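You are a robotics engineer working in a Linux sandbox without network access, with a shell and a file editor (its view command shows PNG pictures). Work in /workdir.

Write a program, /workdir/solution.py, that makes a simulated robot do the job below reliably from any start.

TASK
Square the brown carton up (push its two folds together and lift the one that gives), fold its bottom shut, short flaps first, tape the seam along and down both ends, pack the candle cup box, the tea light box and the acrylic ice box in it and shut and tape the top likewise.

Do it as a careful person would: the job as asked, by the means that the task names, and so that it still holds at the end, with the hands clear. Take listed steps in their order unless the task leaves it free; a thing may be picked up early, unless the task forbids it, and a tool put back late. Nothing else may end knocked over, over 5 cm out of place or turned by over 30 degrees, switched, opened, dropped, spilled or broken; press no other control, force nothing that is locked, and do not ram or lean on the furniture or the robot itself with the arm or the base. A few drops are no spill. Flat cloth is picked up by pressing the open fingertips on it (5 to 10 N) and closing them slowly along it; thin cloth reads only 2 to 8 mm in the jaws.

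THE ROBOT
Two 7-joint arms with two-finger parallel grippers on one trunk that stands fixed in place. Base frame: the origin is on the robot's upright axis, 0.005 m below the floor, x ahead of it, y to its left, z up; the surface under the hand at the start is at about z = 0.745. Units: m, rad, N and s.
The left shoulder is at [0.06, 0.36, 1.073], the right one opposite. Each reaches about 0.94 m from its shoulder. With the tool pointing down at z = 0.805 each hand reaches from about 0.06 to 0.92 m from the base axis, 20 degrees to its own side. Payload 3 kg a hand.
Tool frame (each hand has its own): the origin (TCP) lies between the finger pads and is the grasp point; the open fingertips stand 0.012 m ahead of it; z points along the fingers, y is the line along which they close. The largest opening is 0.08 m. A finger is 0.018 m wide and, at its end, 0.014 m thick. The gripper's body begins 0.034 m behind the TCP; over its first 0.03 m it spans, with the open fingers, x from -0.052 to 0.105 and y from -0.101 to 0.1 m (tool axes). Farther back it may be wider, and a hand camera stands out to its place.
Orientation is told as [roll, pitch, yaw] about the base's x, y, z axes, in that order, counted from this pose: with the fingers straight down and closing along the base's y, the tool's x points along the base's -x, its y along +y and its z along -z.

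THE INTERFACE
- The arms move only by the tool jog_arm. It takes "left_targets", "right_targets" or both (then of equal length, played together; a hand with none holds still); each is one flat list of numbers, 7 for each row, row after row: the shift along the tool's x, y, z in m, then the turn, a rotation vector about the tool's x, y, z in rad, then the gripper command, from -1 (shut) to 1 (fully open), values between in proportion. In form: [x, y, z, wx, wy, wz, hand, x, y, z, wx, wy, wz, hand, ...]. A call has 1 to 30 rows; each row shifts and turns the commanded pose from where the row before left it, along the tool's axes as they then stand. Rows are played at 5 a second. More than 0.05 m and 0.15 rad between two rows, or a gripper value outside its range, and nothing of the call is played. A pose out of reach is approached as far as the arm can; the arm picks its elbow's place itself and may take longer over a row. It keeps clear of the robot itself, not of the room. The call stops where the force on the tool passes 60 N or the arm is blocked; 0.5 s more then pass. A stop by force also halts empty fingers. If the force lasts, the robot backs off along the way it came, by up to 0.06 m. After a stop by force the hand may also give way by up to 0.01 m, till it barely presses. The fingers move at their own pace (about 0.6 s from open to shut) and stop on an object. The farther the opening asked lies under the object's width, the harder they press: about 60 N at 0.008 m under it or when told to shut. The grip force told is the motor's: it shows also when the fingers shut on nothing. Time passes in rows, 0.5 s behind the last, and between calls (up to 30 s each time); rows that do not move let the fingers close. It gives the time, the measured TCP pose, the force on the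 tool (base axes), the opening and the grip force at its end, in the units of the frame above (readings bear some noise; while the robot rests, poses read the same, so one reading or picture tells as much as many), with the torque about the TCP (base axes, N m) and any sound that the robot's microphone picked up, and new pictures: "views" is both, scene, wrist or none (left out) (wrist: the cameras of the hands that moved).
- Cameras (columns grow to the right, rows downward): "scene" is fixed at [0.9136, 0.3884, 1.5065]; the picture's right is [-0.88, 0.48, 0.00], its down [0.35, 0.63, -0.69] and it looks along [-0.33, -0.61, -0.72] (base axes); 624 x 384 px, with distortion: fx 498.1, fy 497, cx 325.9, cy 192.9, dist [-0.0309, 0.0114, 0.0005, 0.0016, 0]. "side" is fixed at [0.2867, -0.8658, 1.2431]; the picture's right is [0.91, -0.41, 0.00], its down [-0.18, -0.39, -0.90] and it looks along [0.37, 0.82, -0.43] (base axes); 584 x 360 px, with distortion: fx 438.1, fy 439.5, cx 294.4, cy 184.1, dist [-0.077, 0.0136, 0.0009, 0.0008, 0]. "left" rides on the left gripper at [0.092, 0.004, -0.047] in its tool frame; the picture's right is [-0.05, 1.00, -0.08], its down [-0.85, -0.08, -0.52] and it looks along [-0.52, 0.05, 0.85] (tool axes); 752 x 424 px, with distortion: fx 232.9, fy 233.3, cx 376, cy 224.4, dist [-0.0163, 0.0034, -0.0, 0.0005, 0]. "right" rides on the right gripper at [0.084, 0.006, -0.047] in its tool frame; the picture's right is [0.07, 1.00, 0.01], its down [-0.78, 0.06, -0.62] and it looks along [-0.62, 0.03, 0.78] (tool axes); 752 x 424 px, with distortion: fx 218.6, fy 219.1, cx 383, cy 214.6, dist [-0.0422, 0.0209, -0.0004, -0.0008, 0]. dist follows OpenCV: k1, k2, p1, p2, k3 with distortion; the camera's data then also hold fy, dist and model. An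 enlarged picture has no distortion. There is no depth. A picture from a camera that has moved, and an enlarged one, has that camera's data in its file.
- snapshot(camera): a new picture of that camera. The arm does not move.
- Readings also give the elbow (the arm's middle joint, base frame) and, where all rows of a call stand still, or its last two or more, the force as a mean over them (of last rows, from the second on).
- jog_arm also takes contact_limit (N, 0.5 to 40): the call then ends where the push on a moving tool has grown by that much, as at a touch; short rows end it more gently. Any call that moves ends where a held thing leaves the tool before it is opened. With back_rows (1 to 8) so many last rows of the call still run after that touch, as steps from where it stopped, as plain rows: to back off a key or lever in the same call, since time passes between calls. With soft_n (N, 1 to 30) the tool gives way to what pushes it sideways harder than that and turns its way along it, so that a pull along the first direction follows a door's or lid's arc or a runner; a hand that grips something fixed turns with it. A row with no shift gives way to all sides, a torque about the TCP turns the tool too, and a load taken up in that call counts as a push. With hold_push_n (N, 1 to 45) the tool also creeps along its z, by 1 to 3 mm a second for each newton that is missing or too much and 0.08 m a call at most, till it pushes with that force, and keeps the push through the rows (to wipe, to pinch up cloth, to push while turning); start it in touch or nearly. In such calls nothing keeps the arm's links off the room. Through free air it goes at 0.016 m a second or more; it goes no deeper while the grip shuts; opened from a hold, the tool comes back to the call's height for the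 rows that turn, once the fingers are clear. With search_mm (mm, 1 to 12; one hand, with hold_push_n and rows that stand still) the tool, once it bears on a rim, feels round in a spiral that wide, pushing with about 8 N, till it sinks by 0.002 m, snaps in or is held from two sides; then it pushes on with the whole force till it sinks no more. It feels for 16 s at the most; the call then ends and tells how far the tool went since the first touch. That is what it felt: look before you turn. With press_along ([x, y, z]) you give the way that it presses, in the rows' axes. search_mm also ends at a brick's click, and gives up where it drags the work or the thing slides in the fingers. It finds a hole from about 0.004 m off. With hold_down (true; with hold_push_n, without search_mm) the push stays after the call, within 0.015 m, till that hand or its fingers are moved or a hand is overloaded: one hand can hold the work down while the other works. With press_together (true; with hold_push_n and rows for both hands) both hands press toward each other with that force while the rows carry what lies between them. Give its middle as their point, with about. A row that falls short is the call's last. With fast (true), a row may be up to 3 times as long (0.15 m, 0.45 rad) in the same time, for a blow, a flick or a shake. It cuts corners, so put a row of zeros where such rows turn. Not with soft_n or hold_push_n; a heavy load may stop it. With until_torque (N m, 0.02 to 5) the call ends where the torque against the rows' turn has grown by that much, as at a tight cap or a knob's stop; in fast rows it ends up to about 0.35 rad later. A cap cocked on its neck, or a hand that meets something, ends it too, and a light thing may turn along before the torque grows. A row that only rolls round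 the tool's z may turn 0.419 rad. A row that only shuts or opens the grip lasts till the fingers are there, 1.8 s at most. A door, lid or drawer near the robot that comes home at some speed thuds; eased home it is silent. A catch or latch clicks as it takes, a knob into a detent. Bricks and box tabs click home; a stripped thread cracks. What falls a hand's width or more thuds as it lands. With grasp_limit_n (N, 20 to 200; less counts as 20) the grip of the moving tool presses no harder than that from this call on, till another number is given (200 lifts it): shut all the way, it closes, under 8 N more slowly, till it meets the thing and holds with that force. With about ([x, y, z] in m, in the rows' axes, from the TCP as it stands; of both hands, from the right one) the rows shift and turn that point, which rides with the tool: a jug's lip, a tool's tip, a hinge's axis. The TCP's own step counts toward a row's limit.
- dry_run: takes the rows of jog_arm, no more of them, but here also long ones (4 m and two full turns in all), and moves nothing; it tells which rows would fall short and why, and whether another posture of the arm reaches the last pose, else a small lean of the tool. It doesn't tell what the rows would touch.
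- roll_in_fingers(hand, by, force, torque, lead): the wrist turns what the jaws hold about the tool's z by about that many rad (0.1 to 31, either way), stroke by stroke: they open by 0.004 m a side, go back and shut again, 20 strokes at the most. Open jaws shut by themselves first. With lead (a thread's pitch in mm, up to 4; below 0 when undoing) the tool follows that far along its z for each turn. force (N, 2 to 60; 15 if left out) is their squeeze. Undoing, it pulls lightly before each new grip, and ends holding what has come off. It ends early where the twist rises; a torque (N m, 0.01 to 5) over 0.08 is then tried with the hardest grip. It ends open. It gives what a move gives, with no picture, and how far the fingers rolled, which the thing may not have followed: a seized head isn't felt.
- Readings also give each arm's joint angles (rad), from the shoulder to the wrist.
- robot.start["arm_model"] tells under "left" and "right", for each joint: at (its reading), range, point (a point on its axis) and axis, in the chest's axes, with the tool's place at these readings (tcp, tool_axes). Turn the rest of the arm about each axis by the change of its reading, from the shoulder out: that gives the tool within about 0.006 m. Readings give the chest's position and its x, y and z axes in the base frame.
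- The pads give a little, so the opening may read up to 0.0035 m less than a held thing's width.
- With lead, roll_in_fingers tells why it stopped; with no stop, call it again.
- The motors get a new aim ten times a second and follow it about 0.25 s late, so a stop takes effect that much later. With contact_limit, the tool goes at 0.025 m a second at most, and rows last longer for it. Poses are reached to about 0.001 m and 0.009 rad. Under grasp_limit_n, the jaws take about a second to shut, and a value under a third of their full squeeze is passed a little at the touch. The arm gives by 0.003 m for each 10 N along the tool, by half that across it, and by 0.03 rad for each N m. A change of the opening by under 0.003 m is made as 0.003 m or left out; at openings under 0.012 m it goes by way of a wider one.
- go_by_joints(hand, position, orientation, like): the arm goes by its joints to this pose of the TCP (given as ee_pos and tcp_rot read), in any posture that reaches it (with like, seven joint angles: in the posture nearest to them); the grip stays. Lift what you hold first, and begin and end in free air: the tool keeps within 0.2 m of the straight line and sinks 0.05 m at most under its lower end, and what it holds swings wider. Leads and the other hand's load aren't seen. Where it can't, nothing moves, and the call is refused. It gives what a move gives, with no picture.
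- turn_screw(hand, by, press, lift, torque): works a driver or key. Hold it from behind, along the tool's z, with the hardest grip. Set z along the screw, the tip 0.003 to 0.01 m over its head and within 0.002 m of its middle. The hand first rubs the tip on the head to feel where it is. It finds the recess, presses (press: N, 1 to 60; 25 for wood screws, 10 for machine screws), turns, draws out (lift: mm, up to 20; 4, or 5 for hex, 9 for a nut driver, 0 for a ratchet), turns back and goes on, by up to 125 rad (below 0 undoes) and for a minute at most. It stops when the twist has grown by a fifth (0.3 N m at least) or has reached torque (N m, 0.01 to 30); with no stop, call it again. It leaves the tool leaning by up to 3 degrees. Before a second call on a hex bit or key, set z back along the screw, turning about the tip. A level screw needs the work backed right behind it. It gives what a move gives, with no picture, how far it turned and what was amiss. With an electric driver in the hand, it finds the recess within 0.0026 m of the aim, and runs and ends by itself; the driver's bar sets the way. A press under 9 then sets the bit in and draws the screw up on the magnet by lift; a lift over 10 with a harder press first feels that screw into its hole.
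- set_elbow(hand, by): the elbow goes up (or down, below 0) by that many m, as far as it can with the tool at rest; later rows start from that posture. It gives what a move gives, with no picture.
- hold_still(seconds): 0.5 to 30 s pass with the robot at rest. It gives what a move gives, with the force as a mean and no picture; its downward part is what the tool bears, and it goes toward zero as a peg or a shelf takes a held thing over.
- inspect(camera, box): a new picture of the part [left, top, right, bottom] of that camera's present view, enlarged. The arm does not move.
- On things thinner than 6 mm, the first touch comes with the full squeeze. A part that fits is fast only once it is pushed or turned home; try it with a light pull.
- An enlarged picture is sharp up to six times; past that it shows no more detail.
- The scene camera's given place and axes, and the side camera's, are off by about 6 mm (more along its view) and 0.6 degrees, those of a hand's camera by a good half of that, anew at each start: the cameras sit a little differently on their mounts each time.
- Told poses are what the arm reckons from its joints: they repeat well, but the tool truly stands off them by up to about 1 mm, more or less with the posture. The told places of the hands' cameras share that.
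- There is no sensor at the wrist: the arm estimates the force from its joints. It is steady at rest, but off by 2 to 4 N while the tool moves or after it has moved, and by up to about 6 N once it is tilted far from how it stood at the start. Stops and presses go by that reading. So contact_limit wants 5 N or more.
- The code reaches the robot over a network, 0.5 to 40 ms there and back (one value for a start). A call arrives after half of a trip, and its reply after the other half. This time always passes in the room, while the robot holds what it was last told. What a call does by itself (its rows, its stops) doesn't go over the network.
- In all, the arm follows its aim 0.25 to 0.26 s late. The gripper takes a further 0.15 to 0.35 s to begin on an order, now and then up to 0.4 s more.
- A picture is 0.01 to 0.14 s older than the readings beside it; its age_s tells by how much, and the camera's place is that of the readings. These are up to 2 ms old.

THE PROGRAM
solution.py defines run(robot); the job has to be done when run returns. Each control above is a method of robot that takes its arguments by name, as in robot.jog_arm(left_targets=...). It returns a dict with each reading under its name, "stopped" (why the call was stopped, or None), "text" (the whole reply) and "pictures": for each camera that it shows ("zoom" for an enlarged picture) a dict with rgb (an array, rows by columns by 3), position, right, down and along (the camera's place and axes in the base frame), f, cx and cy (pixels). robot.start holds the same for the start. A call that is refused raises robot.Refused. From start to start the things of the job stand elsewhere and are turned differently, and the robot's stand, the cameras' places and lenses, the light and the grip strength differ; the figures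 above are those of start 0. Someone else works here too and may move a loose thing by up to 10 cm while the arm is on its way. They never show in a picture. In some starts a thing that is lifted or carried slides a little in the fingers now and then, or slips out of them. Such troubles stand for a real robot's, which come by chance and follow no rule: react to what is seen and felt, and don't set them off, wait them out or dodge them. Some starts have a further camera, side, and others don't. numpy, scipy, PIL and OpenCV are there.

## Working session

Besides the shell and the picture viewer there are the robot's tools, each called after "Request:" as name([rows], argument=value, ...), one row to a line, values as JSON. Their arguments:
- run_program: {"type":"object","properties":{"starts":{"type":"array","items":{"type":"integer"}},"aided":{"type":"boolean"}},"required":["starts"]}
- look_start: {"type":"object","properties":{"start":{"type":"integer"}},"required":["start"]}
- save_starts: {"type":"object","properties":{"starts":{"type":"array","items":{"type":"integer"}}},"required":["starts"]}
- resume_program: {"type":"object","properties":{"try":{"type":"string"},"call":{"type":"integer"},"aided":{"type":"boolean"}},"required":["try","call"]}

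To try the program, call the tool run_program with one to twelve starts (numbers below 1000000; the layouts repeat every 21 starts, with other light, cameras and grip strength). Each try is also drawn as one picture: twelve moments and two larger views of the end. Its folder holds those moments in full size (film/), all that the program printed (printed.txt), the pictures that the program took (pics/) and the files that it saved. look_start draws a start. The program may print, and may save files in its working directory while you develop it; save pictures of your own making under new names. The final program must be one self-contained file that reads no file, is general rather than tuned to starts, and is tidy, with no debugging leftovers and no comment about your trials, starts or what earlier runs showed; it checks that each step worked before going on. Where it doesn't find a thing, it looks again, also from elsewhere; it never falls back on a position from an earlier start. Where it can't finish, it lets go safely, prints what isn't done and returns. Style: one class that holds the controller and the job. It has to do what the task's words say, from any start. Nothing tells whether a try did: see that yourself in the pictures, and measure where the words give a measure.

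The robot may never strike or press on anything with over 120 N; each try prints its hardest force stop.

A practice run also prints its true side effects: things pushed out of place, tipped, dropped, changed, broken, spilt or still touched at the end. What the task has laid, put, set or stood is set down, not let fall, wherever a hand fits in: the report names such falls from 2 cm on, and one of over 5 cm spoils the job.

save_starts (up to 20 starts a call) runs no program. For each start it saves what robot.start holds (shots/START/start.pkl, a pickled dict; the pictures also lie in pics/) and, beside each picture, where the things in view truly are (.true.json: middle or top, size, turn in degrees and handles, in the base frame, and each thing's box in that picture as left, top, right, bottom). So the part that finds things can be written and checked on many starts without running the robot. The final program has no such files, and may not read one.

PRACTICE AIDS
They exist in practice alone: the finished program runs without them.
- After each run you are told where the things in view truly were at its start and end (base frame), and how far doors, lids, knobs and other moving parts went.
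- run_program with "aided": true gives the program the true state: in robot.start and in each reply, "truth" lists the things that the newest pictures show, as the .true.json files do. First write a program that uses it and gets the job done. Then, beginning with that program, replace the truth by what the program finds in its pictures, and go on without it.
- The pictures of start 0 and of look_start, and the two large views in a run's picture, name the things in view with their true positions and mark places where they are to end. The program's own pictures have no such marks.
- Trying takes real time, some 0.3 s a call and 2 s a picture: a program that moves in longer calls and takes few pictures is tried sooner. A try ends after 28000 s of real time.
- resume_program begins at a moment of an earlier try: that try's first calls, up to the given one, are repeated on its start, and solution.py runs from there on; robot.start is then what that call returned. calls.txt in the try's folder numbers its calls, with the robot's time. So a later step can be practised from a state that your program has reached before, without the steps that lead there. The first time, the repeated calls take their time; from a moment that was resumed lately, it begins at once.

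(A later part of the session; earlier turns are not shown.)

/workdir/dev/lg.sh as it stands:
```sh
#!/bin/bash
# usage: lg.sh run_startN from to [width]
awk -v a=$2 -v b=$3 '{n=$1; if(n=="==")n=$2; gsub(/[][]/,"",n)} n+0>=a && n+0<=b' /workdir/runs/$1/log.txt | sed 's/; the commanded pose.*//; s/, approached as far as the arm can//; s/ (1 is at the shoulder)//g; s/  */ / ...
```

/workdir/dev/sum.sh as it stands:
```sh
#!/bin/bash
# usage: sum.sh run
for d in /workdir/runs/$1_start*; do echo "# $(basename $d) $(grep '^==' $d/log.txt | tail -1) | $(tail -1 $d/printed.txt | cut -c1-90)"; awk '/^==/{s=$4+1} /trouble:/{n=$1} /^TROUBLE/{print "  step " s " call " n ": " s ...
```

Request:
run_program(starts=[50,76,78,84,85,89,90,95,98,100,101,102], aided=true)

```text
start 50: the program ran to its end; ended at 1413 s after 567 calls; force stops 0; side effects: none; picture: runs/110_start50/film.png
truly, at the start (base frame, m): brown carton middle [0.636, -0.215, 0.737], turned -44.0 degrees; candle cup box middle [0.482, -0.029, 0.756], turned -85.0 degrees; brown carton inside top [0.605, -0.247, 0.806], turned -44.0 degrees; tea light box middle [0.668, 0.028, 0.754], turned 157.0 degrees; acrylic ice box middle [0.658, 0.187, 0.755], turned -68.0 degrees; brown carton left bottom flap middle [0.56, -0.254, 0.743], turned to 0.0 degrees (shut 90.0, open 0.0); brown carton front bottom flap middle [0.577, -0.276, 0.737], turned to 0.0 degrees (shut 90.0, open 0.0); brown carton left wall middle [0.616, -0.196, 0.743], turned to 2.0 degrees (shut 90.0, open 0.0); brown carton left top flap middle [0.673, -0.137, 0.743], turned to 0.0 degrees (shut 90.0, open 0.0); brown carton back bottom flap middle [0.674, -0.37, 0.745], turned to 0.0 degrees (shut 90.0,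 open 0.0); brown carton front top flap middle [0.695, -0.154, 0.737], turned to 0.0 degrees (shut 90.0, open 0.0); brown carton right bottom flap middle [0.697, -0.386, 0.739], turned to -0.0 degrees (shut 90.0, open 0.0); brown carton back wall middle [0.733, -0.309, 0.745], turned to 178.0 degrees (shut 90.0, open 0.0)
truly, at the end (base frame, m): brown carton middle [0.538, -0.07, 0.787], turned 179.0 degrees; brown carton inside top [0.539, -0.001, 0.743], turned 179.0 degrees; door middle [0.523, 0.957, 0.994], turned to 0.0 degrees (shut 0.0, open 100.0)
truly, parts that move: brown carton left bottom flap turns from 90 (shut) to 0 (open) degrees: 0 at the start, -23.4 to 121.1 on the way, 89.7 at the end; brown carton front bottom flap turns from 90 (shut) to 0 (open) degrees: 0 at the start, -0.3 to 90.3 on the way, 90 at the end; brown carton left wall turns from 90 (shut) to 0 (open) degrees: 2 at the start, 2 to 134.2 on the way, 87.1 at the end; brown carton left top flap turns from 90 (shut) to 0 (open) degrees: 0 at the start, -54.4 to 94.3 on the way, 89.8 at the end; brown carton back bottom flap turns from 90 (shut) to 0 (open) degrees: 0 at the start, -18.3 to 90.3 on the way, 90 at the end; brown carton front top flap turns from 90 (shut) to 0 (open) degrees: 0 at the start, -53.6 to 90.3 on the way, 90 at the end; brown carton right bottom flap turns from 90 (shut) to 0 (open) degrees: -0 at the start, -26.3 to 114.1 on the way, 89.7 at the end; brown carton back wall turns from 90 (shut) to 0 (open) degrees: 178 at the start, 45.8 to 178 on the way, 92.9 at the end
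The carton is packed, shut and taped.

start 76: the program did not end by itself; ended at 34756 s after 47300 calls; force stops 1, the hardest at 64 N; side effects: none; picture: runs/110_start76/film.png
truly, at the start (base frame, m): brown carton middle [0.564, -0.093, 0.742], turned -14.0 degrees; candle cup box middle [0.702, 0.075, 0.762], turned 83.0 degrees; brown carton inside top [0.553, -0.136, 0.812], turned -14.0 degrees; tea light box middle [0.631, 0.121, 0.76], turned -104.0 degrees; acrylic ice box middle [0.487, 0.17, 0.761], turned 55.0 degrees; red tape gun middle [0.541, -0.353, 0.77], turned 57.0 degrees; brown carton left bottom flap middle [0.518, -0.165, 0.749], turned to 0.0 degrees (shut 90.0, open 0.0); brown carton front bottom flap middle [0.543, -0.175, 0.742], turned to 0.0 degrees (shut 90.0, open 0.0); brown carton left wall middle [0.537, -0.086, 0.749], turned to 2.0 degrees (shut 90.0, open 0.0); brown carton back bottom flap middle [0.674, -0.208, 0.751], turned to 0.0 degrees (shut 90.0, open 0.0); brown carton left top flap middle [0.557, -0.007, 0.749], turned to 0.0 degrees (shut 90.0, open 0.0); brown carton right bottom flap middle [0.702, -0.211, 0.745], turned to -0.0 degrees (shut 90.0, open 0.0); brown carton back wall middle [0.695, -0.126, 0.751], turned to 178.0 degrees (shut 90.0, open 0.0); brown carton front top flap middle [0.585, -0.01, 0.742], turned to 0.0 degrees (shut 90.0, open 0.0); brown carton back top flap middle [0.716, -0.043, 0.751], turned to 0.0 degrees (shut 90.0, open 0.0)
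truly, at the end (base frame, m): brown carton middle [0.466, -0.114, 0.86], turned -107.0 degrees; candle cup box middle [0.792, -0.525, 0.762], turned 53.0 degrees; brown carton inside top [0.532, -0.135, 0.904], turned -107.0 degrees; tea light box middle [0.826, 0.182, 0.76], turned -14.0 degrees; acrylic ice box middle [0.363, -0.281, 0.761], turned -40.0 degrees; brown carton back bottom flap middle [0.571, -0.154, 0.932], turned to 50.4 degrees (shut 90.0, open 0.0); brown carton front bottom flap middle [0.486, -0.12, 0.938], turned to 37.2 degrees (shut 90.0, open 0.0); brown carton back wall middle [0.596, -0.162, 0.86], turned to 92.9 degrees (shut 90.0, open 0.0); brown carton right bottom flap middle [0.513, -0.198, 0.907], turned to 88.6 degrees (shut 90.0, open 0.0); brown carton left bottom flap middle [0.548, -0.078, 0.907], turned to 88.3 degrees (shut 90.0, open 0.0); brown carton right wall middle [0.502, -0.23, 0.86], turned to 87.1 degrees (shut 90.0, open 0.0); brown carton left wall middle [0.56, -0.046, 0.86], turned to 87.1 degrees (shut 90.0, open 0.0); brown carton back top flap middle [0.596, -0.162, 0.774], turned to 0.5 degrees (shut 90.0, open 0.0); brown carton front top flap middle [0.466, -0.114, 0.774], turned to 0.3 degrees (shut 90.0, open 0.0); brown carton right top flap middle [0.502, -0.23, 0.778], turned to 1.2 degrees (shut 90.0, open 0.0); brown carton left top flap middle [0.56, -0.046, 0.778], turned to -0.1 degrees (shut 90.0, open 0.0)
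truly, parts that move: brown carton left bottom flap turns from 90 (shut) to 0 (open) degrees: 0 at the start, -26 to 117 on the way, 88.3 at the end; brown carton front bottom flap turns from 90 (shut) to 0 (open) degrees: 0 at the start, -0.9 to 79.7 on the way, 37.2 at the end; brown carton left wall turns from 90 (shut) to 0 (open) degrees: 2 at the start, 2 to 135 on the way, 87.1 at the end; brown carton back bottom flap turns from 90 (shut) to 0 (open) degrees: 0 at the start, -24.2 to 90.4 on the way, 50.4 at the end; brown carton left top flap turns from 90 (shut) to 0 (open) degrees: 0 at the start, -2 to 0 on the way, -0.1 at the end; brown carton right bottom flap turns from 90 (shut) to 0 (open) degrees: -0 at the start, -23.4 to 114.7 on the way, 88.6 at the end; brown carton back wall turns from 90 (shut) to 0 (open) degrees: 178 at the start, 45 to 178 on the way, 92.9 at the end; brown carton front top flap turns from 90 (shut) to 0 (open) degrees: 0 at the start, -0.5 to 5 on the way, 0.3 at the end

start 78: the program ran to its end; ended at 1411 s after 584 calls; force stops 0; side effects: none; picture: runs/110_start78/film.png
truly, at the start (base frame, m): brown carton middle [0.671, -0.304, 0.746], turned -30.0 degrees; candle cup box middle [0.533, -0.148, 0.765], turned 15.0 degrees; brown carton inside top [0.649, -0.342, 0.815], turned -30.0 degrees; tea light box middle [0.604, 0.04, 0.763], turned -58.0 degrees; acrylic ice box middle [0.772, -0.041, 0.764], turned 49.0 degrees; brown carton left bottom flap middle [0.607, -0.36, 0.752], turned to 0.0 degrees (shut 90.0, open 0.0); brown carton front bottom flap middle [0.629, -0.377, 0.746], turned to 0.0 degrees (shut 90.0, open 0.0); brown carton left wall middle [0.647, -0.29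, 0.752], turned to 2.0 degrees (shut 90.0, open 0.0); brown carton left top flap middle [0.688, -0.22, 0.752], turned to 0.0 degrees (shut 90.0, open 0.0); brown carton front top flap middle [0.714, -0.23, 0.746], turned to 0.0 degrees (shut 90.0, open 0.0)
truly, at the end (base frame, m): brown carton middle [0.597, -0.132, 0.797], turned -179.0 degrees; door middle [0.687, 0.851, 1.003], turned to 0.0 degrees (shut 0.0, open 100.0); door lever middle [0.852, 0.614, 1.025], turned to -0.0 degrees (shut 0.0, open 40.0)
truly, parts that move: brown carton left bottom flap turns from 90 (shut) to 0 (open) degrees: 0 at the start, -25.9 to 121.9 on the way, 89.6 at the end; brown carton front bottom flap turns from 90 (shut) to 0 (open) degrees: 0 at the start, -1 to 90.3 on the way, 90 at the end; brown carton left wall turns from 90 (shut) to 0 (open) degrees: 2 at the start, 2 to 134.5 on the way, 89 at the end; brown carton left top flap turns from 90 (shut) to 0 (open) degrees: 0 at the start, -54.8 to 97.1 on the way, 90 at the end; brown carton front top flap turns from 90 (shut) to 0 (open) degrees: 0 at the start, -54.6 to 90.3 on the way, 90.2 at the end; brown carton back wall turns from 90 (shut) to 0 (open) degrees: 178 at the start, 45.5 to 178 on the way, 91 at the end; brown carton back top flap turns from 90 (shut) to 0 (open) degrees: 0 at the start, -54.7 to 90.3 on the way, 90.3 at the end; brown carton back bottom flap turns from 90 (shut) to 0 (open) degrees: 0 at the start, -32.4 to 90.3 on the way, 90 at the end
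The carton is packed, shut and taped.

start 84: the program ran to its end; ended at 864 s after 345 calls; force stops 0; side effects: none; picture: runs/110_start84/film.png
truly, at the start (base frame, m): brown carton middle [0.578, -0.151, 0.747], turned -114.0 degrees; candle cup box middle [0.765, 0.006, 0.766], turned -137.0 degrees; brown carton inside top [0.537, -0.133, 0.816], turned -114.0 degrees; tea light box middle [0.529, 0.085, 0.764], turned 107.0 degrees; acrylic ice box middle [0.431, 0.057, 0.765], turned -87.0 degrees; brown carton back wall middle [0.523, -0.275, 0.755], turned to 178.0 degrees (shut 90.0, open 0.0); brown carton right wall middle [0.512, -0.3, 0.749], turned to 2.0 degrees (shut 90.0, open 0.0); brown carton back bottom flap middle [0.445, -0.241, 0.755], turned to 0.0 degrees (shut 90.0, open 0.0); brown carton back top flap middle [0.601, -0.309, 0.755], turned to 0.0 degrees (shut 90.0, open 0.0); brown carton right bottom flap middle [0.438, -0.267, 0.749], turned to -0.0 degrees (shut 90.0, open 0.0); brown carton right top flap middle [0.587, -0.333, 0.749], turned to -0.0 degrees (shut 90.0, open 0.0); brown carton left wall middle [0.589, -0.126, 0.753], turned to 2.0 degrees (shut 90.0, open 0.0); brown carton front bottom flap middle [0.5, -0.117, 0.747], turned to 0.0 degrees (shut 90.0, open 0.0); brown carton front top flap middle [0.655, -0.185, 0.747], turned to 0.0 degrees (shut 90.0, open 0.0); brown carton left bottom flap middle [0.514, -0.093, 0.753], turned to 0.0 degrees (shut 90.0, open 0.0); brown carton left top flap middle [0.663, -0.158, 0.753], turned to 0.0 degrees (shut 90.0, open 0.0)
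truly, at the end (base frame, m): brown carton middle [0.591, -0.162, 0.797], turned -89.0 degrees; candle cup box middle [0.817, 0.02, 0.766], turned -138.0 degrees; brown carton inside top [0.522, -0.163, 0.753], turned -89.0 degrees; tea light box middle [0.798, 0.175, 0.764], turned 167.0 degrees; acrylic ice box middle [0.386, 0.116, 0.765], turned -26.0 degrees; brown carton right top flap middle [0.524, -0.289, 0.866], turned to -50.9 degrees (shut 90.0, open 0.0); red tape gun middle [0.661, -0.466, 0.774], turned 61.0 degrees; brown carton right wall middle [0.522, -0.262, 0.797], turned to 87.3 degrees (shut 90.0, open 0.0)
truly, parts that move: brown carton back wall turns from 90 (shut) to 0 (open) degrees: 178 at the start, 46.1 to 178 on the way, 92.7 at the end; brown carton right wall turns from 90 (shut) to 0 (open) degrees: 2 at the start, 2 to 133.9 on the way, 87.3 at the end; brown carton back bottom flap turns from 90 (shut) to 0 (open) degrees: 0 at the start, -27.7 to 90.3 on the way, 90.2 at the end; brown carton back top flap turns from 90 (shut) to 0 (open) degrees: 0 at the start, -53.6 to 0.8 on the way, -34.1 at the end; brown carton right bottom flap turns from 90 (shut) to 0 (open) degrees: -0 at the start, -25.9 to 115.1 on the way, 89.8 at the end; brown carton right top flap turns from 90 (shut) to 0 (open) degrees: -0 at the start, -54.4 to 1.5 on the way, -50.9 at the end; brown carton left wall turns from 90 (shut) to 0 (open) degrees: 2 at the start, 2 to 133.9 on the way, 87.3 at the end; brown carton front bottom flap turns from 90 (shut) to 0 (open) degrees: 0 at the start, -0.3 to 90.3 on the way, 90.2 at the end
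Stopped (the candle cup box cannot be got at). Not done: packing the candle cup box, and all that follows it.

start 85: the program ran to its end; ended at 1260 s after 505 calls; force stops 0; side effects: none; picture: runs/110_start85/film.png
truly, at the start (base frame, m): brown carton middle [0.579, -0.194, 0.749], turned -60.0 degrees; candle cup box middle [0.466, -0.067, 0.769], turned 30.0 degrees; brown carton inside top [0.54, -0.216, 0.819], turned -60.0 degrees; tea light box middle [0.59, 0.057, 0.767], turned 138.0 degrees; acrylic ice box middle [0.683, -0.035, 0.768], turned 132.0 degrees; brown carton back bottom flap middle [0.574, -0.353, 0.758], turned to 0.0 degrees (shut 90.0, open 0.0); brown carton right bottom flap middle [0.591, -0.375, 0.752], turned to -0.0 degrees (shut 90.0, open 0.0); brown carton left wall middle [0.565, -0.17, 0.756], turned to 2.0 degrees (shut 90.0, open 0.0); brown carton left top flap middle [0.635, -0.129, 0.756], turned to 0.0 degrees (shut 90.0, open 0.0); brown carton back wall middle [0.647, -0.31, 0.758], turned to 178.0 degrees (shut 90.0, open 0.0); brown carton left bottom flap middle [0.495, -0.211, 0.756], turned to 0.0 degrees (shut 90.0, open 0.0); brown carton front bottom flap middle [0.505, -0.237, 0.749], turned to 0.0 degrees (shut 90.0, open 0.0); brown carton right wall middle [0.661, -0.334, 0.752], turned to 2.0 degrees (shut 90.0, open 0.0); brown carton front top flap middle [0.652, -0.151, 0.749], turned to 0.0 degrees (shut 90.0, open 0.0); brown carton back top flap middle [0.72, -0.267, 0.758], turned to 0.0 degrees (shut 90.0, open 0.0); brown carton right top flap middle [0.731, -0.293, 0.752], turned to -0.0 degrees (shut 90.0, open 0.0)
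truly, at the end (base frame, m): brown carton middle [0.581, -0.098, 0.8], turned -179.0 degrees
truly, parts that move: brown carton back bottom flap turns from 90 (shut) to 0 (open) degrees: 0 at the start, -27.4 to 90.3 on the way, 90 at the end; brown carton right bottom flap turns from 90 (shut) to 0 (open) degrees: -0 at the start, -23.7 to 117.9 on the way, 89.7 at the end; brown carton left wall turns from 90 (shut) to 0 (open) degrees: 2 at the start, 2 to 134.8 on the way, 89.9 at the end; brown carton left top flap turns from 90 (shut) to 0 (open) degrees: 0 at the start, -54.1 to 95 on the way, 89.7 at the end; brown carton back wall turns from 90 (shut) to 0 (open) degrees: 178 at the start, 45.3 to 178 on the way, 90.1 at the end; brown carton left bottom flap turns from 90 (shut) to 0 (open) degrees: 0 at the start, -25.9 to 117.6 on the way, 89.6 at the end; brown carton front bottom flap turns from 90 (shut) to 0 (open) degrees: 0 at the start, -0.5 to 90.1 on the way, 90 at the end; brown carton right wall turns from 90 (shut) to 0 (open) degrees: 2 at the start, 2 to 134.7 on the way, 89.9 at the end
The carton is packed, shut and taped.

start 89: the program ran to its end; ended at 1749 s after 760 calls; force stops 0; side effects: none; picture: runs/110_start89/film.png
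truly, at the start (base frame, m): brown carton middle [0.639, -0.043, 0.751], turned -63.0 degrees; candle cup box middle [0.43, 0.059, 0.77], turned -71.0 degrees; brown carton inside top [0.599, -0.064, 0.82], turned -63.0 degrees; tea light box middle [0.501, 0.238, 0.768], turned 143.0 degrees; acrylic ice box middle [0.615, 0.154, 0.769], turned 2.0 degrees; brown carton back bottom flap middle [0.625, -0.202, 0.76], turned to 0.0 degrees (shut 90.0, open 0.0); brown carton right bottom flap middle [0.641, -0.225, 0.754], turned to -0.0 degrees (shut 90.0, open 0.0); brown carton back wall middle [0.701, -0.163, 0.76], turned to 178.0 degrees (shut 90.0, open 0.0); brown carton right wall middle [0.714, -0.188, 0.754], turned to 2.0 degrees (shut 90.0, open 0.0); brown carton back top flap middle [0.776, -0.124, 0.76], turned to 0.0 degrees (shut 90.0, open 0.0); brown carton right top flap middle [0.786, -0.15, 0.754], turned to -0.0 degrees (shut 90.0, open 0.0); brown carton front bottom flap middle [0.563, -0.082, 0.751], turned to 0.0 degrees (shut 90.0, open 0.0); brown carton left bottom flap middle [0.554, -0.056, 0.758], turned to 0.0 degrees (shut 90.0, open 0.0); brown carton left wall middle [0.626, -0.019, 0.758], turned to 2.0 degrees (shut 90.0, open 0.0); red tape gun middle [0.9, -0.262, 0.778], turned 88.0 degrees; brown carton front top flap middle [0.714, -0.004, 0.751], turned to 0.0 degrees (shut 90.0, open 0.0)
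truly, at the end (base frame, m): brown carton middle [0.562, -0.074, 0.802], turned 178.0 degrees; door lever middle [0.686, 0.846, 1.03], turned to -0.0 degrees (shut 0.0, open 40.0)
truly, parts that move: brown carton back bottom flap turns from 90 (shut) to 0 (open) degrees: 0 at the start, -14.9 to 90.3 on the way, 90 at the end; brown carton right bottom flap turns from 90 (shut) to 0 (open) degrees: -0 at the start, -27.9 to 117.1 on the way, 89.7 at the end; brown carton back wall turns from 90 (shut) to 0 (open) degrees: 178 at the start, 45.3 to 178 on the way, 92 at the end; brown carton right wall turns from 90 (shut) to 0 (open) degrees: 2 at the start, 2 to 134.7 on the way, 88 at the end; brown carton back top flap turns from 90 (shut) to 0 (open) degrees: 0 at the start, -53.6 to 90 on the way, 90 at the end; brown carton right top flap turns from 90 (shut) to 0 (open) degrees: -0 at the start, -53.6 to 92 on the way, 89.7 at the end; brown carton front bottom flap turns from 90 (shut) to 0 (open) degrees: 0 at the start, -0.4 to 90.3 on the way, 90 at the end; brown carton left bottom flap turns from 90 (shut) to 0 (open) degrees: 0 at the start, -23.2 to 115.7 on the way, 89.7 at the end
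Stopped (the roller does not meet the carton). Not done: taping the top, and all that follows it.

start 90: the program ran to its end; ended at 1569 s after 646 calls; force stops 0; side effects: none; picture: runs/110_start90/film.png
truly, at the start (base frame, m): brown carton middle [0.605, -0.138, 0.734], turned -36.0 degrees; candle cup box middle [0.533, 0.09, 0.753], turned 37.0 degrees; brown carton inside top [0.579, -0.174, 0.803], turned -36.0 degrees; tea light box middle [0.478, -0.012, 0.751], turned 136.0 degrees; acrylic ice box middle [0.624, 0.16, 0.752], turned 144.0 degrees; brown carton left bottom flap middle [0.535, -0.187, 0.741], turned to 0.0 degrees (shut 90.0, open 0.0); brown carton front bottom flap middle [0.555, -0.206, 0.734], turned to 0.0 degrees (shut 90.0, open 0.0); brown carton back bottom flap middle [0.664, -0.286, 0.743], turned to 0.0 degrees (shut 90.0, open 0.0); brown carton left top flap middle [0.631, -0.056, 0.741], turned to 0.0 degrees (shut 90.0, open 0.0); brown carton right bottom flap middle [0.689, -0.299, 0.737], turned to -0.0 degrees (shut 90.0, open 0.0); brown carton left wall middle [0.583, -0.121, 0.741], turned to 2.0 degrees (shut 90.0, open 0.0); brown carton front top flap middle [0.655, -0.069, 0.734], turned to 0.0 degrees (shut 90.0, open 0.0); leaflet middle [0.9, 0.114, 0.865], turned -67.0 degrees; brown carton back wall middle [0.714, -0.217, 0.743], turned to 178.0 degrees (shut 90.0, open 0.0); brown carton right wall middle [0.737, -0.233, 0.737], turned to 2.0 degrees (shut 90.0, open 0.0)
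truly, at the end (base frame, m): brown carton middle [0.566, -0.086, 0.785], turned -179.0 degrees; door lever middle [0.778, 0.694, 1.013], turned to -0.0 degrees (shut 0.0, open 40.0); door middle [0.614, 0.932, 0.992], turned to 0.0 degrees (shut 0.0, open 100.0)
truly, parts that move: brown carton left bottom flap turns from 90 (shut) to 0 (open) degrees: 0 at the start, -24.4 to 112.5 on the way, 89.6 at the end; brown carton front bottom flap turns from 90 (shut) to 0 (open) degrees: 0 at the start, -0.4 to 90.3 on the way, 90 at the end; brown carton back bottom flap turns from 90 (shut) to 0 (open) degrees: 0 at the start, -26.1 to 90.2 on the way, 90 at the end; brown carton left top flap turns from 90 (shut) to 0 (open) degrees: 0 at the start, -54.1 to 91.7 on the way, 89.7 at the end; brown carton right bottom flap turns from 90 (shut) to 0 (open) degrees: -0 at the start, -25 to 116.9 on the way, 89.7 at the end; brown carton left wall turns from 90 (shut) to 0 (open) degrees: 2 at the start, 2 to 135 on the way, 89.8 at the end; brown carton front top flap turns from 90 (shut) to 0 (open) degrees: 0 at the start, -55 to 90.3 on the way, 90 at the end; brown carton back wall turns from 90 (shut) to 0 (open) degrees: 178 at the start, 45 to 178 on the way, 90.2 at the end
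The carton is packed, shut and taped.

start 95: the program ran to its end; ended at 1278 s after 517 calls; force stops 0; side effects: none; picture: runs/110_start95/film.png
truly, at the start (base frame, m): brown carton middle [0.671, -0.113, 0.742], turned -52.0 degrees; candle cup box middle [0.545, 0.049, 0.761], turned 116.0 degrees; brown carton inside top [0.636, -0.141, 0.811], turned -52.0 degrees; tea light box middle [0.427, 0.02, 0.759], turned -131.0 degrees; acrylic ice box middle [0.681, 0.115, 0.76], turned -74.0 degrees; brown carton left bottom flap middle [0.591, -0.142, 0.748], turned to 0.0 degrees (shut 90.0, open 0.0); brown carton front bottom flap middle [0.605, -0.166, 0.742], turned to 0.0 degrees (shut 90.0, open 0.0); leaflet middle [0.976, 0.159, 0.873], turned -50.0 degrees; brown carton left top flap middle [0.718, -0.041, 0.748], turned to 0.0 degrees (shut 90.0, open 0.0); brown carton back bottom flap middle [0.689, -0.272, 0.751], turned to 0.0 degrees (shut 90.0, open 0.0); brown carton front top flap middle [0.738, -0.061, 0.742], turned to 0.0 degrees (shut 90.0, open 0.0); brown carton left wall middle [0.654, -0.092, 0.748], turned to 2.0 degrees (shut 90.0, open 0.0); brown carton right bottom flap middle [0.709, -0.291, 0.744], turned to -0.0 degrees (shut 90.0, open 0.0)
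truly, at the end (base frame, m): brown carton middle [0.563, -0.085, 0.793], turned -179.0 degrees; brown carton inside top [0.562, -0.016, 0.748], turned -179.0 degrees; door lever middle [0.803, 0.75, 1.021], turned to -0.0 degrees (shut 0.0, open 40.0)
truly, parts that move: brown carton left bottom flap turns from 90 (shut) to 0 (open) degrees: 0 at the start, -24.7 to 114.6 on the way, 89.6 at the end; brown carton front bottom flap turns from 90 (shut) to 0 (open) degrees: 0 at the start, -0.4 to 90.3 on the way, 90 at the end; brown carton left top flap turns from 90 (shut) to 0 (open) degrees: 0 at the start, -53.5 to 92.3 on the way, 89.6 at the end; brown carton back bottom flap turns from 90 (shut) to 0 (open) degrees: 0 at the start, -24.6 to 90.3 on the way, 90 at the end; brown carton front top flap turns from 90 (shut) to 0 (open) degrees: 0 at the start, -55.5 to 90.2 on the way, 88.9 at the end; brown carton left wall turns from 90 (shut) to 0 (open) degrees: 2 at the start, 2 to 134.9 on the way, 89.3 at the end; brown carton right bottom flap turns from 90 (shut) to 0 (open) degrees: -0 at the start, -25.7 to 112.2 on the way, 89.7 at the end; brown carton back wall turns from 90 (shut) to 0 (open) degrees: 178 at the start, 45.1 to 178 on the way, 90.7 at the end
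The carton is packed, shut and taped.

start 98: the program ran to its end; ended at 1329 s after 529 calls; force stops 0; side effects: none; picture: runs/110_start98/film.png
truly, at the start (base frame, m): brown carton middle [0.459, -0.099, 0.744], turned -120.0 degrees; candle cup box middle [0.45, 0.085, 0.764], turned 69.0 degrees; brown carton inside top [0.42, -0.077, 0.814], turned -120.0 degrees; tea light box middle [0.356, 0.135, 0.762], turned -171.0 degrees; acrylic ice box middle [0.643, 0.102, 0.763], turned -143.0 degrees; brown carton back top flap middle [0.464, -0.259, 0.753], turned to 0.0 degrees (shut 90.0, open 0.0); brown carton front top flap middle [0.532, -0.142, 0.744], turned to 0.0 degrees (shut 90.0, open 0.0); brown carton left top flap middle [0.543, -0.117, 0.751], turned to 0.0 degrees (shut 90.0, open 0.0); brown carton right top flap middle [0.446, -0.281, 0.747], turned to -0.0 degrees (shut 90.0, open 0.0); brown carton back wall middle [0.39, -0.216, 0.753], turned to 178.0 degrees (shut 90.0, open 0.0); brown carton left wall middle [0.473, -0.076, 0.751], turned to 2.0 degrees (shut 90.0, open 0.0); brown carton right wall middle [0.376, -0.24, 0.747], turned to 2.0 degrees (shut 90.0, open 0.0); red tape gun middle [0.474, -0.435, 0.772], turned 13.0 degrees; brown carton back bottom flap middle [0.317, -0.173, 0.753], turned to 0.0 degrees (shut 90.0, open 0.0); brown carton left bottom flap middle [0.403, -0.034, 0.751], turned to 0.0 degrees (shut 90.0, open 0.0); brown carton right bottom flap middle [0.306, -0.198, 0.747], turned to -0.0 degrees (shut 90.0, open 0.0)
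truly, at the end (base frame, m): brown carton middle [0.496, -0.004, 0.795], turned -170.0 degrees; red tape gun middle [0.474, -0.439, 0.772], turned 13.0 degrees
truly, parts that move: brown carton back top flap turns from 90 (shut) to 0 (open) degrees: 0 at the start, -54.9 to 90.1 on the way, 90 at the end; brown carton front top flap turns from 90 (shut) to 0 (open) degrees: 0 at the start, -52.8 to 90.3 on the way, 90 at the end; brown carton left top flap turns from 90 (shut) to 0 (open) degrees: 0 at the start, -53.4 to 92.6 on the way, 89.7 at the end; brown carton right top flap turns from 90 (shut) to 0 (open) degrees: -0 at the start, -54.7 to 92.3 on the way, 89.7 at the end; brown carton back wall turns from 90 (shut) to 0 (open) degrees: 178 at the start, 45 to 178 on the way, 90.6 at the end; brown carton left wall turns from 90 (shut) to 0 (open) degrees: 2 at the start, 2 to 135 on the way, 89.4 at the end; brown carton right wall turns from 90 (shut) to 0 (open) degrees: 2 at the start, 2 to 135 on the way, 89.4 at the end; brown carton back bottom flap turns from 90 (shut) to 0 (open) degrees: 0 at the start, -19.8 to 90.3 on the way, 90 at the end
The carton is packed, shut and taped.

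start 100: the program ran to its end; ended at 1085 s after 434 calls; force stops 0; side effects: order ice is still touched; picture: runs/110_start100/film.png
truly, at the start (base frame, m): brown carton middle [0.633, -0.108, 0.739], turned -49.0 degrees; candle cup box middle [0.797, 0.009, 0.758], turned 81.0 degrees; brown carton inside top [0.599, -0.137, 0.808], turned -49.0 degrees; tea light box middle [0.603, 0.132, 0.756], turned 58.0 degrees; acrylic ice box middle [0.516, 0.179, 0.757], turned 110.0 degrees; brown carton back bottom flap middle [0.656, -0.266, 0.747], turned to 0.0 degrees (shut 90.0, open 0.0); brown carton right bottom flap middle [0.677, -0.284, 0.741], turned to -0.0 degrees (shut 90.0, open 0.0); brown carton back wall middle [0.721, -0.21, 0.747], turned to 178.0 degrees (shut 90.0, open 0.0); brown carton front bottom flap middle [0.568, -0.163, 0.739], turned to 0.0 degrees (shut 90.0, open 0.0); brown carton left bottom flap middle [0.553, -0.14, 0.745], turned to 0.0 degrees (shut 90.0, open 0.0); brown carton right wall middle [0.739, -0.231, 0.741], turned to 2.0 degrees (shut 90.0, open 0.0); red tape gun middle [0.688, -0.446, 0.766], turned -41.0 degrees; brown carton left top flap middle [0.676, -0.034, 0.745], turned to 0.0 degrees (shut 90.0, open 0.0); brown carton left wall middle [0.615, -0.087, 0.745], turned to 2.0 degrees (shut 90.0, open 0.0); brown carton back top flap middle [0.785, -0.155, 0.747], turned to 0.0 degrees (shut 90.0, open 0.0); brown carton front top flap middle [0.697, -0.052, 0.739], turned to 0.0 degrees (shut 90.0, open 0.0)
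truly, at the end (base frame, m): brown carton middle [0.674, 0.032, 0.789], turned -80.0 degrees; candle cup box middle [0.597, 0.062, 0.765], turned 10.0 degrees; tea light box middle [0.612, -0.022, 0.763], turned -171.0 degrees; acrylic ice box middle [0.5, -0.444, 1.04], turned 62.0 degrees; red tape gun middle [0.681, -0.442, 0.766], turned -42.0 degrees; brown carton right top flap middle [0.628, -0.102, 0.858], turned to -51.1 degrees (shut 90.0, open 0.0)
truly, parts that move: brown carton back bottom flap turns from 90 (shut) to 0 (open) degrees: 0 at the start, -28.1 to 90.3 on the way, 90.2 at the end; brown carton right bottom flap turns from 90 (shut) to 0 (open) degrees: -0 at the start, -24.5 to 113.5 on the way, 89.8 at the end; brown carton back wall turns from 90 (shut) to 0 (open) degrees: 178 at the start, 45 to 178 on the way, 90.1 at the end; brown carton front bottom flap turns from 90 (shut) to 0 (open) degrees: 0 at the start, -0.7 to 90.3 on the way, 90.2 at the end; brown carton left bottom flap turns from 90 (shut) to 0 (open) degrees: 0 at the start, -24.7 to 115.2 on the way, 89.8 at the end; brown carton right wall turns from 90 (shut) to 0 (open) degrees: 2 at the start, 2 to 135 on the way, 89.9 at the end; brown carton left top flap turns from 90 (shut) to 0 (open) degrees: 0 at the start, -54.2 to 0.4 on the way, -50.9 at the end; brown carton left wall turns from 90 (shut) to 0 (open) degrees: 2 at the start, 2 to 135 on the way, 89.9 at the end
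Stopped (stopped in row 10 (right hand): the held thing left the tool; the commanded pose is now the measured one). Not done: packing the acrylic ice box, and all that follows it.

start 101: the program ran to its end; ended at 1262 s after 503 calls; force stops 0; side effects: none; picture: runs/110_start101/film.png
truly, at the start (base frame, m): brown carton middle [0.54, -0.169, 0.732], turned -156.0 degrees; candle cup box middle [0.588, 0.131, 0.752], turned -18.0 degrees; brown carton inside top [0.522, -0.129, 0.802], turned -156.0 degrees; tea light box middle [0.403, 0.076, 0.75], turned 114.0 degrees; acrylic ice box middle [0.646, 0.025, 0.751], turned 23.0 degrees; brown carton left top flap middle [0.598, -0.233, 0.739], turned to 0.0 degrees (shut 90.0, open 0.0); brown carton front top flap middle [0.574, -0.247, 0.732], turned to 0.0 degrees (shut 90.0, open 0.0); brown carton back top flap middle [0.451, -0.302, 0.741], turned to 0.0 degrees (shut 90.0, open 0.0); brown carton left wall middle [0.565, -0.158, 0.739], turned to 2.0 degrees (shut 90.0, open 0.0); brown carton back wall middle [0.416, -0.224, 0.741], turned to 178.0 degrees (shut 90.0, open 0.0); brown carton right top flap middle [0.424, -0.309, 0.735], turned to -0.0 degrees (shut 90.0, open 0.0); brown carton right wall middle [0.391, -0.235, 0.735], turned to 2.0 degrees (shut 90.0, open 0.0); brown carton left bottom flap middle [0.532, -0.084, 0.739], turned to 0.0 degrees (shut 90.0, open 0.0); brown carton front bottom flap middle [0.506, -0.092, 0.732], turned to 0.0 degrees (shut 90.0, open 0.0); red tape gun middle [0.491, -0.492, 0.76], turned 54.0 degrees; brown carton back bottom flap middle [0.382, -0.146, 0.741], turned to 0.0 degrees (shut 90.0, open 0.0)
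truly, at the end (base frame, m): brown carton middle [0.562, 0.083, 0.783], turned 0.0 degrees; brown carton inside top [0.562, 0.013, 0.738], turned 0.0 degrees; red tape gun middle [0.493, -0.494, 0.76], turned 53.0 degrees
truly, parts that move: brown carton left top flap turns from 90 (shut) to 0 (open) degrees: 0 at the start, -54.6 to 93.1 on the way, 89.6 at the end; brown carton front top flap turns from 90 (shut) to 0 (open) degrees: 0 at the start, -55 to 89.3 on the way, 89.3 at the end; brown carton back top flap turns from 90 (shut) to 0 (open) degrees: 0 at the start, -53.3 to 90 on the way, 89.3 at the end; brown carton left wall turns from 90 (shut) to 0 (open) degrees: 2 at the start, 2 to 134.1 on the way, 88.2 at the end; brown carton back wall turns from 90 (shut) to 0 (open) degrees: 178 at the start, 45.9 to 178 on the way, 91.8 at the end; brown carton right top flap turns from 90 (shut) to 0 (open) degrees: -0 at the start, -54.9 to 91.1 on the way, 89.6 at the end; brown carton right wall turns from 90 (shut) to 0 (open) degrees: 2 at the start, 2 to 134.1 on the way, 88.2 at the end; brown carton left bottom flap turns from 90 (shut) to 0 (open) degrees: 0 at the start, -23.7 to 113.8 on the way, 89.7 at the end
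The carton is packed, shut and taped.

start 102: the program ran to its end; ended at 1273 s after 516 calls; force stops 0; side effects: none; picture: runs/110_start102/film.png
truly, at the start (base frame, m): brown carton middle [0.468, -0.132, 0.737], turned -101.0 degrees; candle cup box middle [0.475, 0.135, 0.756], turned -91.0 degrees; brown carton inside top [0.424, -0.123, 0.806], turned -101.0 degrees; tea light box middle [0.348, 0.121, 0.754], turned 72.0 degrees; acrylic ice box middle [0.615, 0.145, 0.755], turned 53.0 degrees; brown carton back wall middle [0.442, -0.264, 0.745], turned to 178.0 degrees (shut 90.0, open 0.0); brown carton back top flap middle [0.526, -0.28, 0.745], turned to 0.0 degrees (shut 90.0, open 0.0); brown carton left wall middle [0.473, -0.105, 0.743], turned to 2.0 degrees (shut 90.0, open 0.0); brown carton right wall middle [0.437, -0.291, 0.739], turned to 2.0 degrees (shut 90.0, open 0.0); brown carton front top flap middle [0.552, -0.148, 0.737], turned to 0.0 degrees (shut 90.0, open 0.0); brown carton left top flap middle [0.553, -0.12, 0.743], turned to 0.0 degrees (shut 90.0, open 0.0); brown carton back bottom flap middle [0.359, -0.248, 0.745], turned to 0.0 degrees (shut 90.0, open 0.0); brown carton left bottom flap middle [0.394, -0.089, 0.743], turned to 0.0 degrees (shut 90.0, open 0.0); brown carton front bottom flap middle [0.385, -0.116, 0.737], turned to 0.0 degrees (shut 90.0, open 0.0); brown carton right bottom flap middle [0.357, -0.276, 0.739], turned to -0.0 degrees (shut 90.0, open 0.0); red tape gun middle [0.46, -0.459, 0.764], turned 28.0 degrees
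truly, at the end (base frame, m): brown carton middle [0.48, 0.013, 0.787], turned -169.0 degrees; brown carton inside top [0.468, 0.081, 0.743], turned -169.0 degrees; tea light box middle [0.427, 0.07, 0.761], turned -79.0 degrees; acrylic ice box middle [0.487, 0.082, 0.804], turned -79.0 degrees; red tape gun middle [0.414, -0.547, 0.762], turned 95.0 degrees; brown carton back top flap middle [0.455, 0.125, 0.863], turned to 42.8 degrees (shut 90.0, open 0.0)
truly, parts that move: brown carton back wall turns from 90 (shut) to 0 (open) degrees: 178 at the start, 46.8 to 178 on the way, 91.9 at the end; brown carton back top flap turns from 90 (shut) to 0 (open) degrees: 0 at the start, -54.5 to 88.1 on the way, 42.8 at the end; brown carton left wall turns from 90 (shut) to 0 (open) degrees: 2 at the start, 2 to 133.2 on the way, 88.1 at the end; brown carton right wall turns from 90 (shut) to 0 (open) degrees: 2 at the start, 2 to 133.2 on the way, 88.1 at the end; brown carton front top flap turns from 90 (shut) to 0 (open) degrees: 0 at the start, -53.6 to 90.3 on the way, 46.4 at the end; brown carton left top flap turns from 90 (shut) to 0 (open) degrees: 0 at the start, -54.3 to 93.7 on the way, 87.9 at the end; brown carton back bottom flap turns from 90 (shut) to 0 (open) degrees: 0 at the start, -31.2 to 90.3 on the way, 90 at the end; brown carton left bottom flap turns from 90 (shut) to 0 (open) degrees: 0 at the start, -23.1 to 119.6 on the way, 89.6 at the end
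Stopped (the tape gun is not to be seen). Not done: taping the top, and all that follows it.
```

```bash
cd /workdir && dev/sum.sh 110
```

```text
# 110_start100 == 359 step 20 find_carton t=920 | Stopped (stopped in row 10 (right hand): the held thing left the tool; the commanded pose 
  step 21 call 370: follow < set_jaws < close_on < take < set_in < pack stopped in row 4 (right hand): the held thing left the tool; the commanded pose is now the measured one
  step 21 call 384: approach < take < set_in < pack the acrylic ice box has been moved
  step 21 call 401: follow < move < shift < take < set_in < pack stopped in row 4 (right hand): the held thing left the tool; the commanded pose is now the measured one
  step 21 call 429: follow < move < shift < take < set_in < pack stopped in row 1 (right hand): the held thing left the tool; the commanded pose is now the measured one
# 110_start101 == 503 step 30 home t=1262 | The carton is packed, shut and taped.
# 110_start102 == 439 step 27 fold_last_flap t=1110 | Stopped (the tape gun is not to be seen). Not done: taping the top, and all that follows i
  step 28 call 455: check_load < look_at_load < straighten_gun < tape the tape gun is not in the fingers
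  step 28 call 469: find < clear_away < tape the tape gun is not to be seen
  step 28 call 483: find < clear_away < tape the tape gun is not to be seen
  step 28 call 498: find < clear_away < tape the tape gun is not to be seen
  step 28 call 512: find < clear_away < tape the tape gun is not to be seen
# 110_start50 == 567 step 30 home t=1413 | The carton is packed, shut and taped.
# 110_start76 == 258 step 11 make_room_to_tape t=697 | 
  step 8 call 157: follow < trap_short_flaps stopped in row 6 (left hand): the held thing left the tool; the commanded pose is now the measured one
  step 8 call 193: follow < travel < look_from < find < find_carton < trap_short_flaps stopped in row 3 (left hand): the held thing left the tool; the commanded pose is now the measured one
  step 12 call 334: feel < tape_near_end < tape the roller does not meet the carton
  step 12 call 370: follow < move < bring_carton < restore_carton stopped in row 2 (right hand): the force on the tool passed its limit at 64 N (the readings are from after the stop); the commanded pose is now the measu
# 110_start78 == 584 step 30 home t=1411 | The carton is packed, shut and taped.
# 110_start84 == 282 step 16 splay t=724 | Stopped (the candle cup box cannot be got at). Not done: packing the candle cup box, and a
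  step 17 call 302: approach < take < set_in < pack the candle cup box has been moved
  step 17 call 312: slide < bring < clear_away < set_in < pack the candle cup box cannot be got at
  step 17 call 322: slide < bring < clear_away < set_in < pack the candle cup box cannot be got at
  step 17 call 332: slide < bring < clear_away < set_in < pack the candle cup box cannot be got at
  step 17 call 342: slide < bring < clear_away < set_in < pack the candle cup box cannot be got at
# 110_start85 == 505 step 30 home t=1260 | The carton is packed, shut and taped.
# 110_start89 == 454 step 27 fold_last_flap t=1134 | Stopped (the roller does not meet the carton). Not done: taping the top, and all that foll
  step 28 call 525: tape the tape does not hold the flaps
  step 28 call 572: feel < tape_seam < tape the roller does not meet the carton
  step 28 call 657: tape the tape does not hold the flaps
  step 28 call 695: feel < tape_seam < tape the roller does not meet the carton
  step 28 call 744: feel < tape_seam < tape the roller does not meet the carton
# 110_start90 == 646 step 30 home t=1569 | The carton is packed, shut and taped.
  step 2 call 41: follow < set_jaws < close_on < take < bring < clear_away < make_room < make_room_to_open stopped in row 4 (right hand): the held thing left the tool; the commanded pose is now the
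  step 8 call 199: trap_short_flaps the long flap does not stay over the short ones
  step 10 call 261: fold_last_flap a long flap stands up again
# 110_start95 == 517 step 30 home t=1278 | The carton is packed, shut and taped.
  step 2 call 38: approach < take < bring < clear_away < make_room < make_room_to_open the tea light box has been moved
# 110_start98 == 529 step 30 home t=1329 | The carton is packed, shut and taped.
  step 2 call 57: approach < take < bring < clear_away < make_room < make_room_to_open the acrylic ice box has been moved
```

```bash
cd /workdir && wc -l runs/110_start76/log.txt; dev/lg.sh 110_start76 318 392 200 | tail -32; tail -3 runs/110_start76/log.txt | cut -c1-300; tail -3 runs/110_start76/calls.txt
```

```text
47053 runs/110_start76/log.txt
342 load: tape gun off [ 7. -5. 1.] yaw 0.0 pitch -1.4 shift [-0.8 0. 1.5] support 0.38 gap 0.0220 36 N
346 lowered: [ 0.0009 0.0001 -0.0006] L[0.9 0.5 0.1] R[-0.2 0.2 1. ] | th 90.7 bb=51 fb=37 lb=87 rb=86 mid [ 0.492 -0.21 0.86 ] yaw -116.0
352 found: carton off [-0. 0. -0.] yaw 0.3 ang 90.7 support 0.43
352 carton: off [-0. 1. -0.] yaw 0.1 ang 90.8 folds [85. 52. 85. 37.] || th 90.7 bb=51 fb=37 lb=87 rb=86 mid [ 0.492 -0.21 0.86 ] yaw -116.0
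354 approach: carton off [-0. 1. -0.] yaw 0.1 ang 90.8 | there off [-0. 0. -0.] yaw 0.4 ang 90.4 | gain -0.00 support 0.54 twist left 0.68
 [357] ['left hand out of reach: row 1 (row 1: joint 5, 7 at its end; short by 0.007 m and 0.017 rad)'] [-0.1 1.2 1.2 2.3 -2.9 1.6 2.1]
361 clasped: 29.0495 L[-10.5 8.7 -1.8] R[14.2 -7.3 -0.2] | th 90.7 bb=51 fb=37 lb=87 rb=86 mid [ 0.492 -0.21 0.873] yaw -116.0
 [362] ['right hand out of reach: row 13 (row 13: the arm is stretched; short by 0.004 m and 0.0 rad)'] [ 0.1 1.4 0. 0.4 0.7 2.5 -2.4]
 [363] ['right hand out of reach: row 1 (row 1: the arm is stretched; short by 0.006 m and 0.017 rad)'] [ 0.1 1.4 0. 0.4 0.7 2.5 -2.4]
 [364] ['right hand out of reach: row 1 (row 1: the arm is stretched; short by 0.007 m and 0.017 rad)'] [ 0.1 1.4 0. 0.4 0.7 2.5 -2.4]
 [365] ['right hand out of reach: row 1 (row 1: the arm is stretched; short by 0.007 m and 0.017 rad)'] [ 0.1 1.4 0. 0.4 0.6 2.5 -2.4]
 [366] ['right hand out of reach: row 1 (row 1: the arm is stretched; short by 0.007 m and 0.017 rad)'] [ 0.1 1.4 0.1 0.4 0.6 2.5 -2.4]
 [367] ['right hand out of reach: row 1 (row 1: the arm is stretched; short by 0.007 m and 0.017 rad)'] [ 0.1 1.4 0.1 0.4 0.6 2.5 -2.4]
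 [368] ['right hand out of reach: row 1 (row 1: the arm is stretched; short by 0.008 m and 0.017 rad)', 'stopped in row 2 (right hand): the force on the tool passed its limit at 64 N (the readings are
370 trouble: L[-0.8 3.4 -2.7] R[5.6 0.4 0.2] | th 87.1 bb=50 fb=37 lb=88 rb=89 mid [ 0.533 -0.138 0.86 ] yaw -107.9
 [372] ['right hand out of reach: row 1 (row 1: the arm is stretched; short by 0.01 m and 0.0 rad)'] [ 0.1 1.4 0.1 0.4 0.6 2.5 -2.4]
 [373] ['right hand out of reach: row 1 (row 1: the arm is stretched; short by 0.02 m and 0.0 rad)'] [ 0.1 1.4 0.1 0.4 0.6 2.5 -2.4]
378 found: carton off [0. 1. 0.] yaw -0.1 ang 87.5 support 0.57
378 carton: off [0. 1. 0.] yaw -0.1 ang 87.3 folds [85. 51. 85. 36.] || th 87.1 bb=50 fb=37 lb=88 rb=89 mid [ 0.531 -0.138 0.859] yaw -107.5
380 approach: carton off [0. 1. 0.] yaw -0.1 ang 87.3 | there off [-1. 1. 0.] yaw 0.7 ang 86.6 | gain 0.00 support 0.54
 [381] ['right hand out of reach: row 4 (row 4: the arm is stretched; short by 0.001 m and 0.07 rad)'] [ 0.2 1.1 -0.3 0.5 0.7 2.4 -2.6]
 [382] ['right hand out of reach: row 1 (row 1: the arm is stretched; short by 0.003 m and 0.087 rad)'] [ 0.2 1.1 -0.3 0.5 0.7 2.4 -2.5]
 [383] ['right hand out of reach: row 1 (row 1: the arm is stretched; short by 0.002 m and 0.087 rad)'] [ 0.2 1.1 -0.3 0.4 0.7 2.4 -2.5]
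 [384] ['right hand out of reach: row 1 (row 1: the arm is stretched; short by 0.003 m and 0.087 rad)'] [ 0.2 1.1 -0.3 0.5 0.7 2.4 -2.5]
 [385] ['right hand out of reach: row 1 (row 1: the arm is stretched; short by 0.003 m and 0.087 rad)'] [ 0.2 1.1 -0.2 0.4 0.7 2.4 -2.5]
 [386] ['right hand out of reach: row 1 (row 1: the arm is stretched; short by 0.003 m and 0.087 rad)'] [ 0.2 1.1 -0.2 0.5 0.7 2.4 -2.5]
 [387] ['right hand out of reach: row 1 (row 1: the arm is stretched; short by 0.003 m and 0.087 rad)'] [ 0.2 1.1 -0.2 0.4 0.7 2.4 -2.5]
 [388] ['right hand out of reach: row 1 (row 1: the arm is stretched; short by 0.003 m and 0.07 rad)'] [ 0.2 1.1 -0.2 0.4 0.7 2.4 -2.5]
 [389] ['right hand out of reach: row 1 (row 1: the arm is stretched; short by 0.004 m and 0.07 rad)'] [ 0.2 1.1 -0.2 0.4 0.7 2.4 -2.5]
 [390] ['right hand out of reach: row 1 (row 1: the arm is stretched; short by 0.004 m and 0.07 rad)'] [ 0.2 1.1 -0.2 0.4 0.7 2.4 -2.5]
 [391] ['right hand out of reach: row 1 (row 1: the arm is stretched; short by 0.004 m and 0.07 rad)'] [ 0.2 1.1 -0.2 0.4 0.7 2.4 -2.5]
 [392] ['right hand out of reach: row 1 (row 1: the arm is stretched; short by 0.004 m and 0.07 rad)'] [ 0.2 1.1 -0.2 0.4 0.7 2.4 -2.5]
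  [47298] ['right hand out of reach, approached as far as the arm can: row 1 (row 1: the arm is stretched; short by 0.006 m and 0.14 rad)'] [ 0.1  1.1  0.1  0.5  0.5  2.4 -2.5]
  [47299] ['right hand out of reach, approached as far as the arm can: row 1 (row 1: the arm is stretched; short by 0.006 m and 0.14 rad)'] [ 0.1  1.1  0.1  0.5  0.5  2.4 -2.5]
  [47300] ['right hand out of reach, approached as far as the arm can: row 1 (row 1: the arm is stretched; short by 0.006 m and 0.14 rad)'] [ 0.1  1.1  0.1  0.5  0.5  2.4 -2.5]
47298 34754.5 s jog_arm
47299 34755.2 s jog_arm
47300 34755.9 s jog_arm
```

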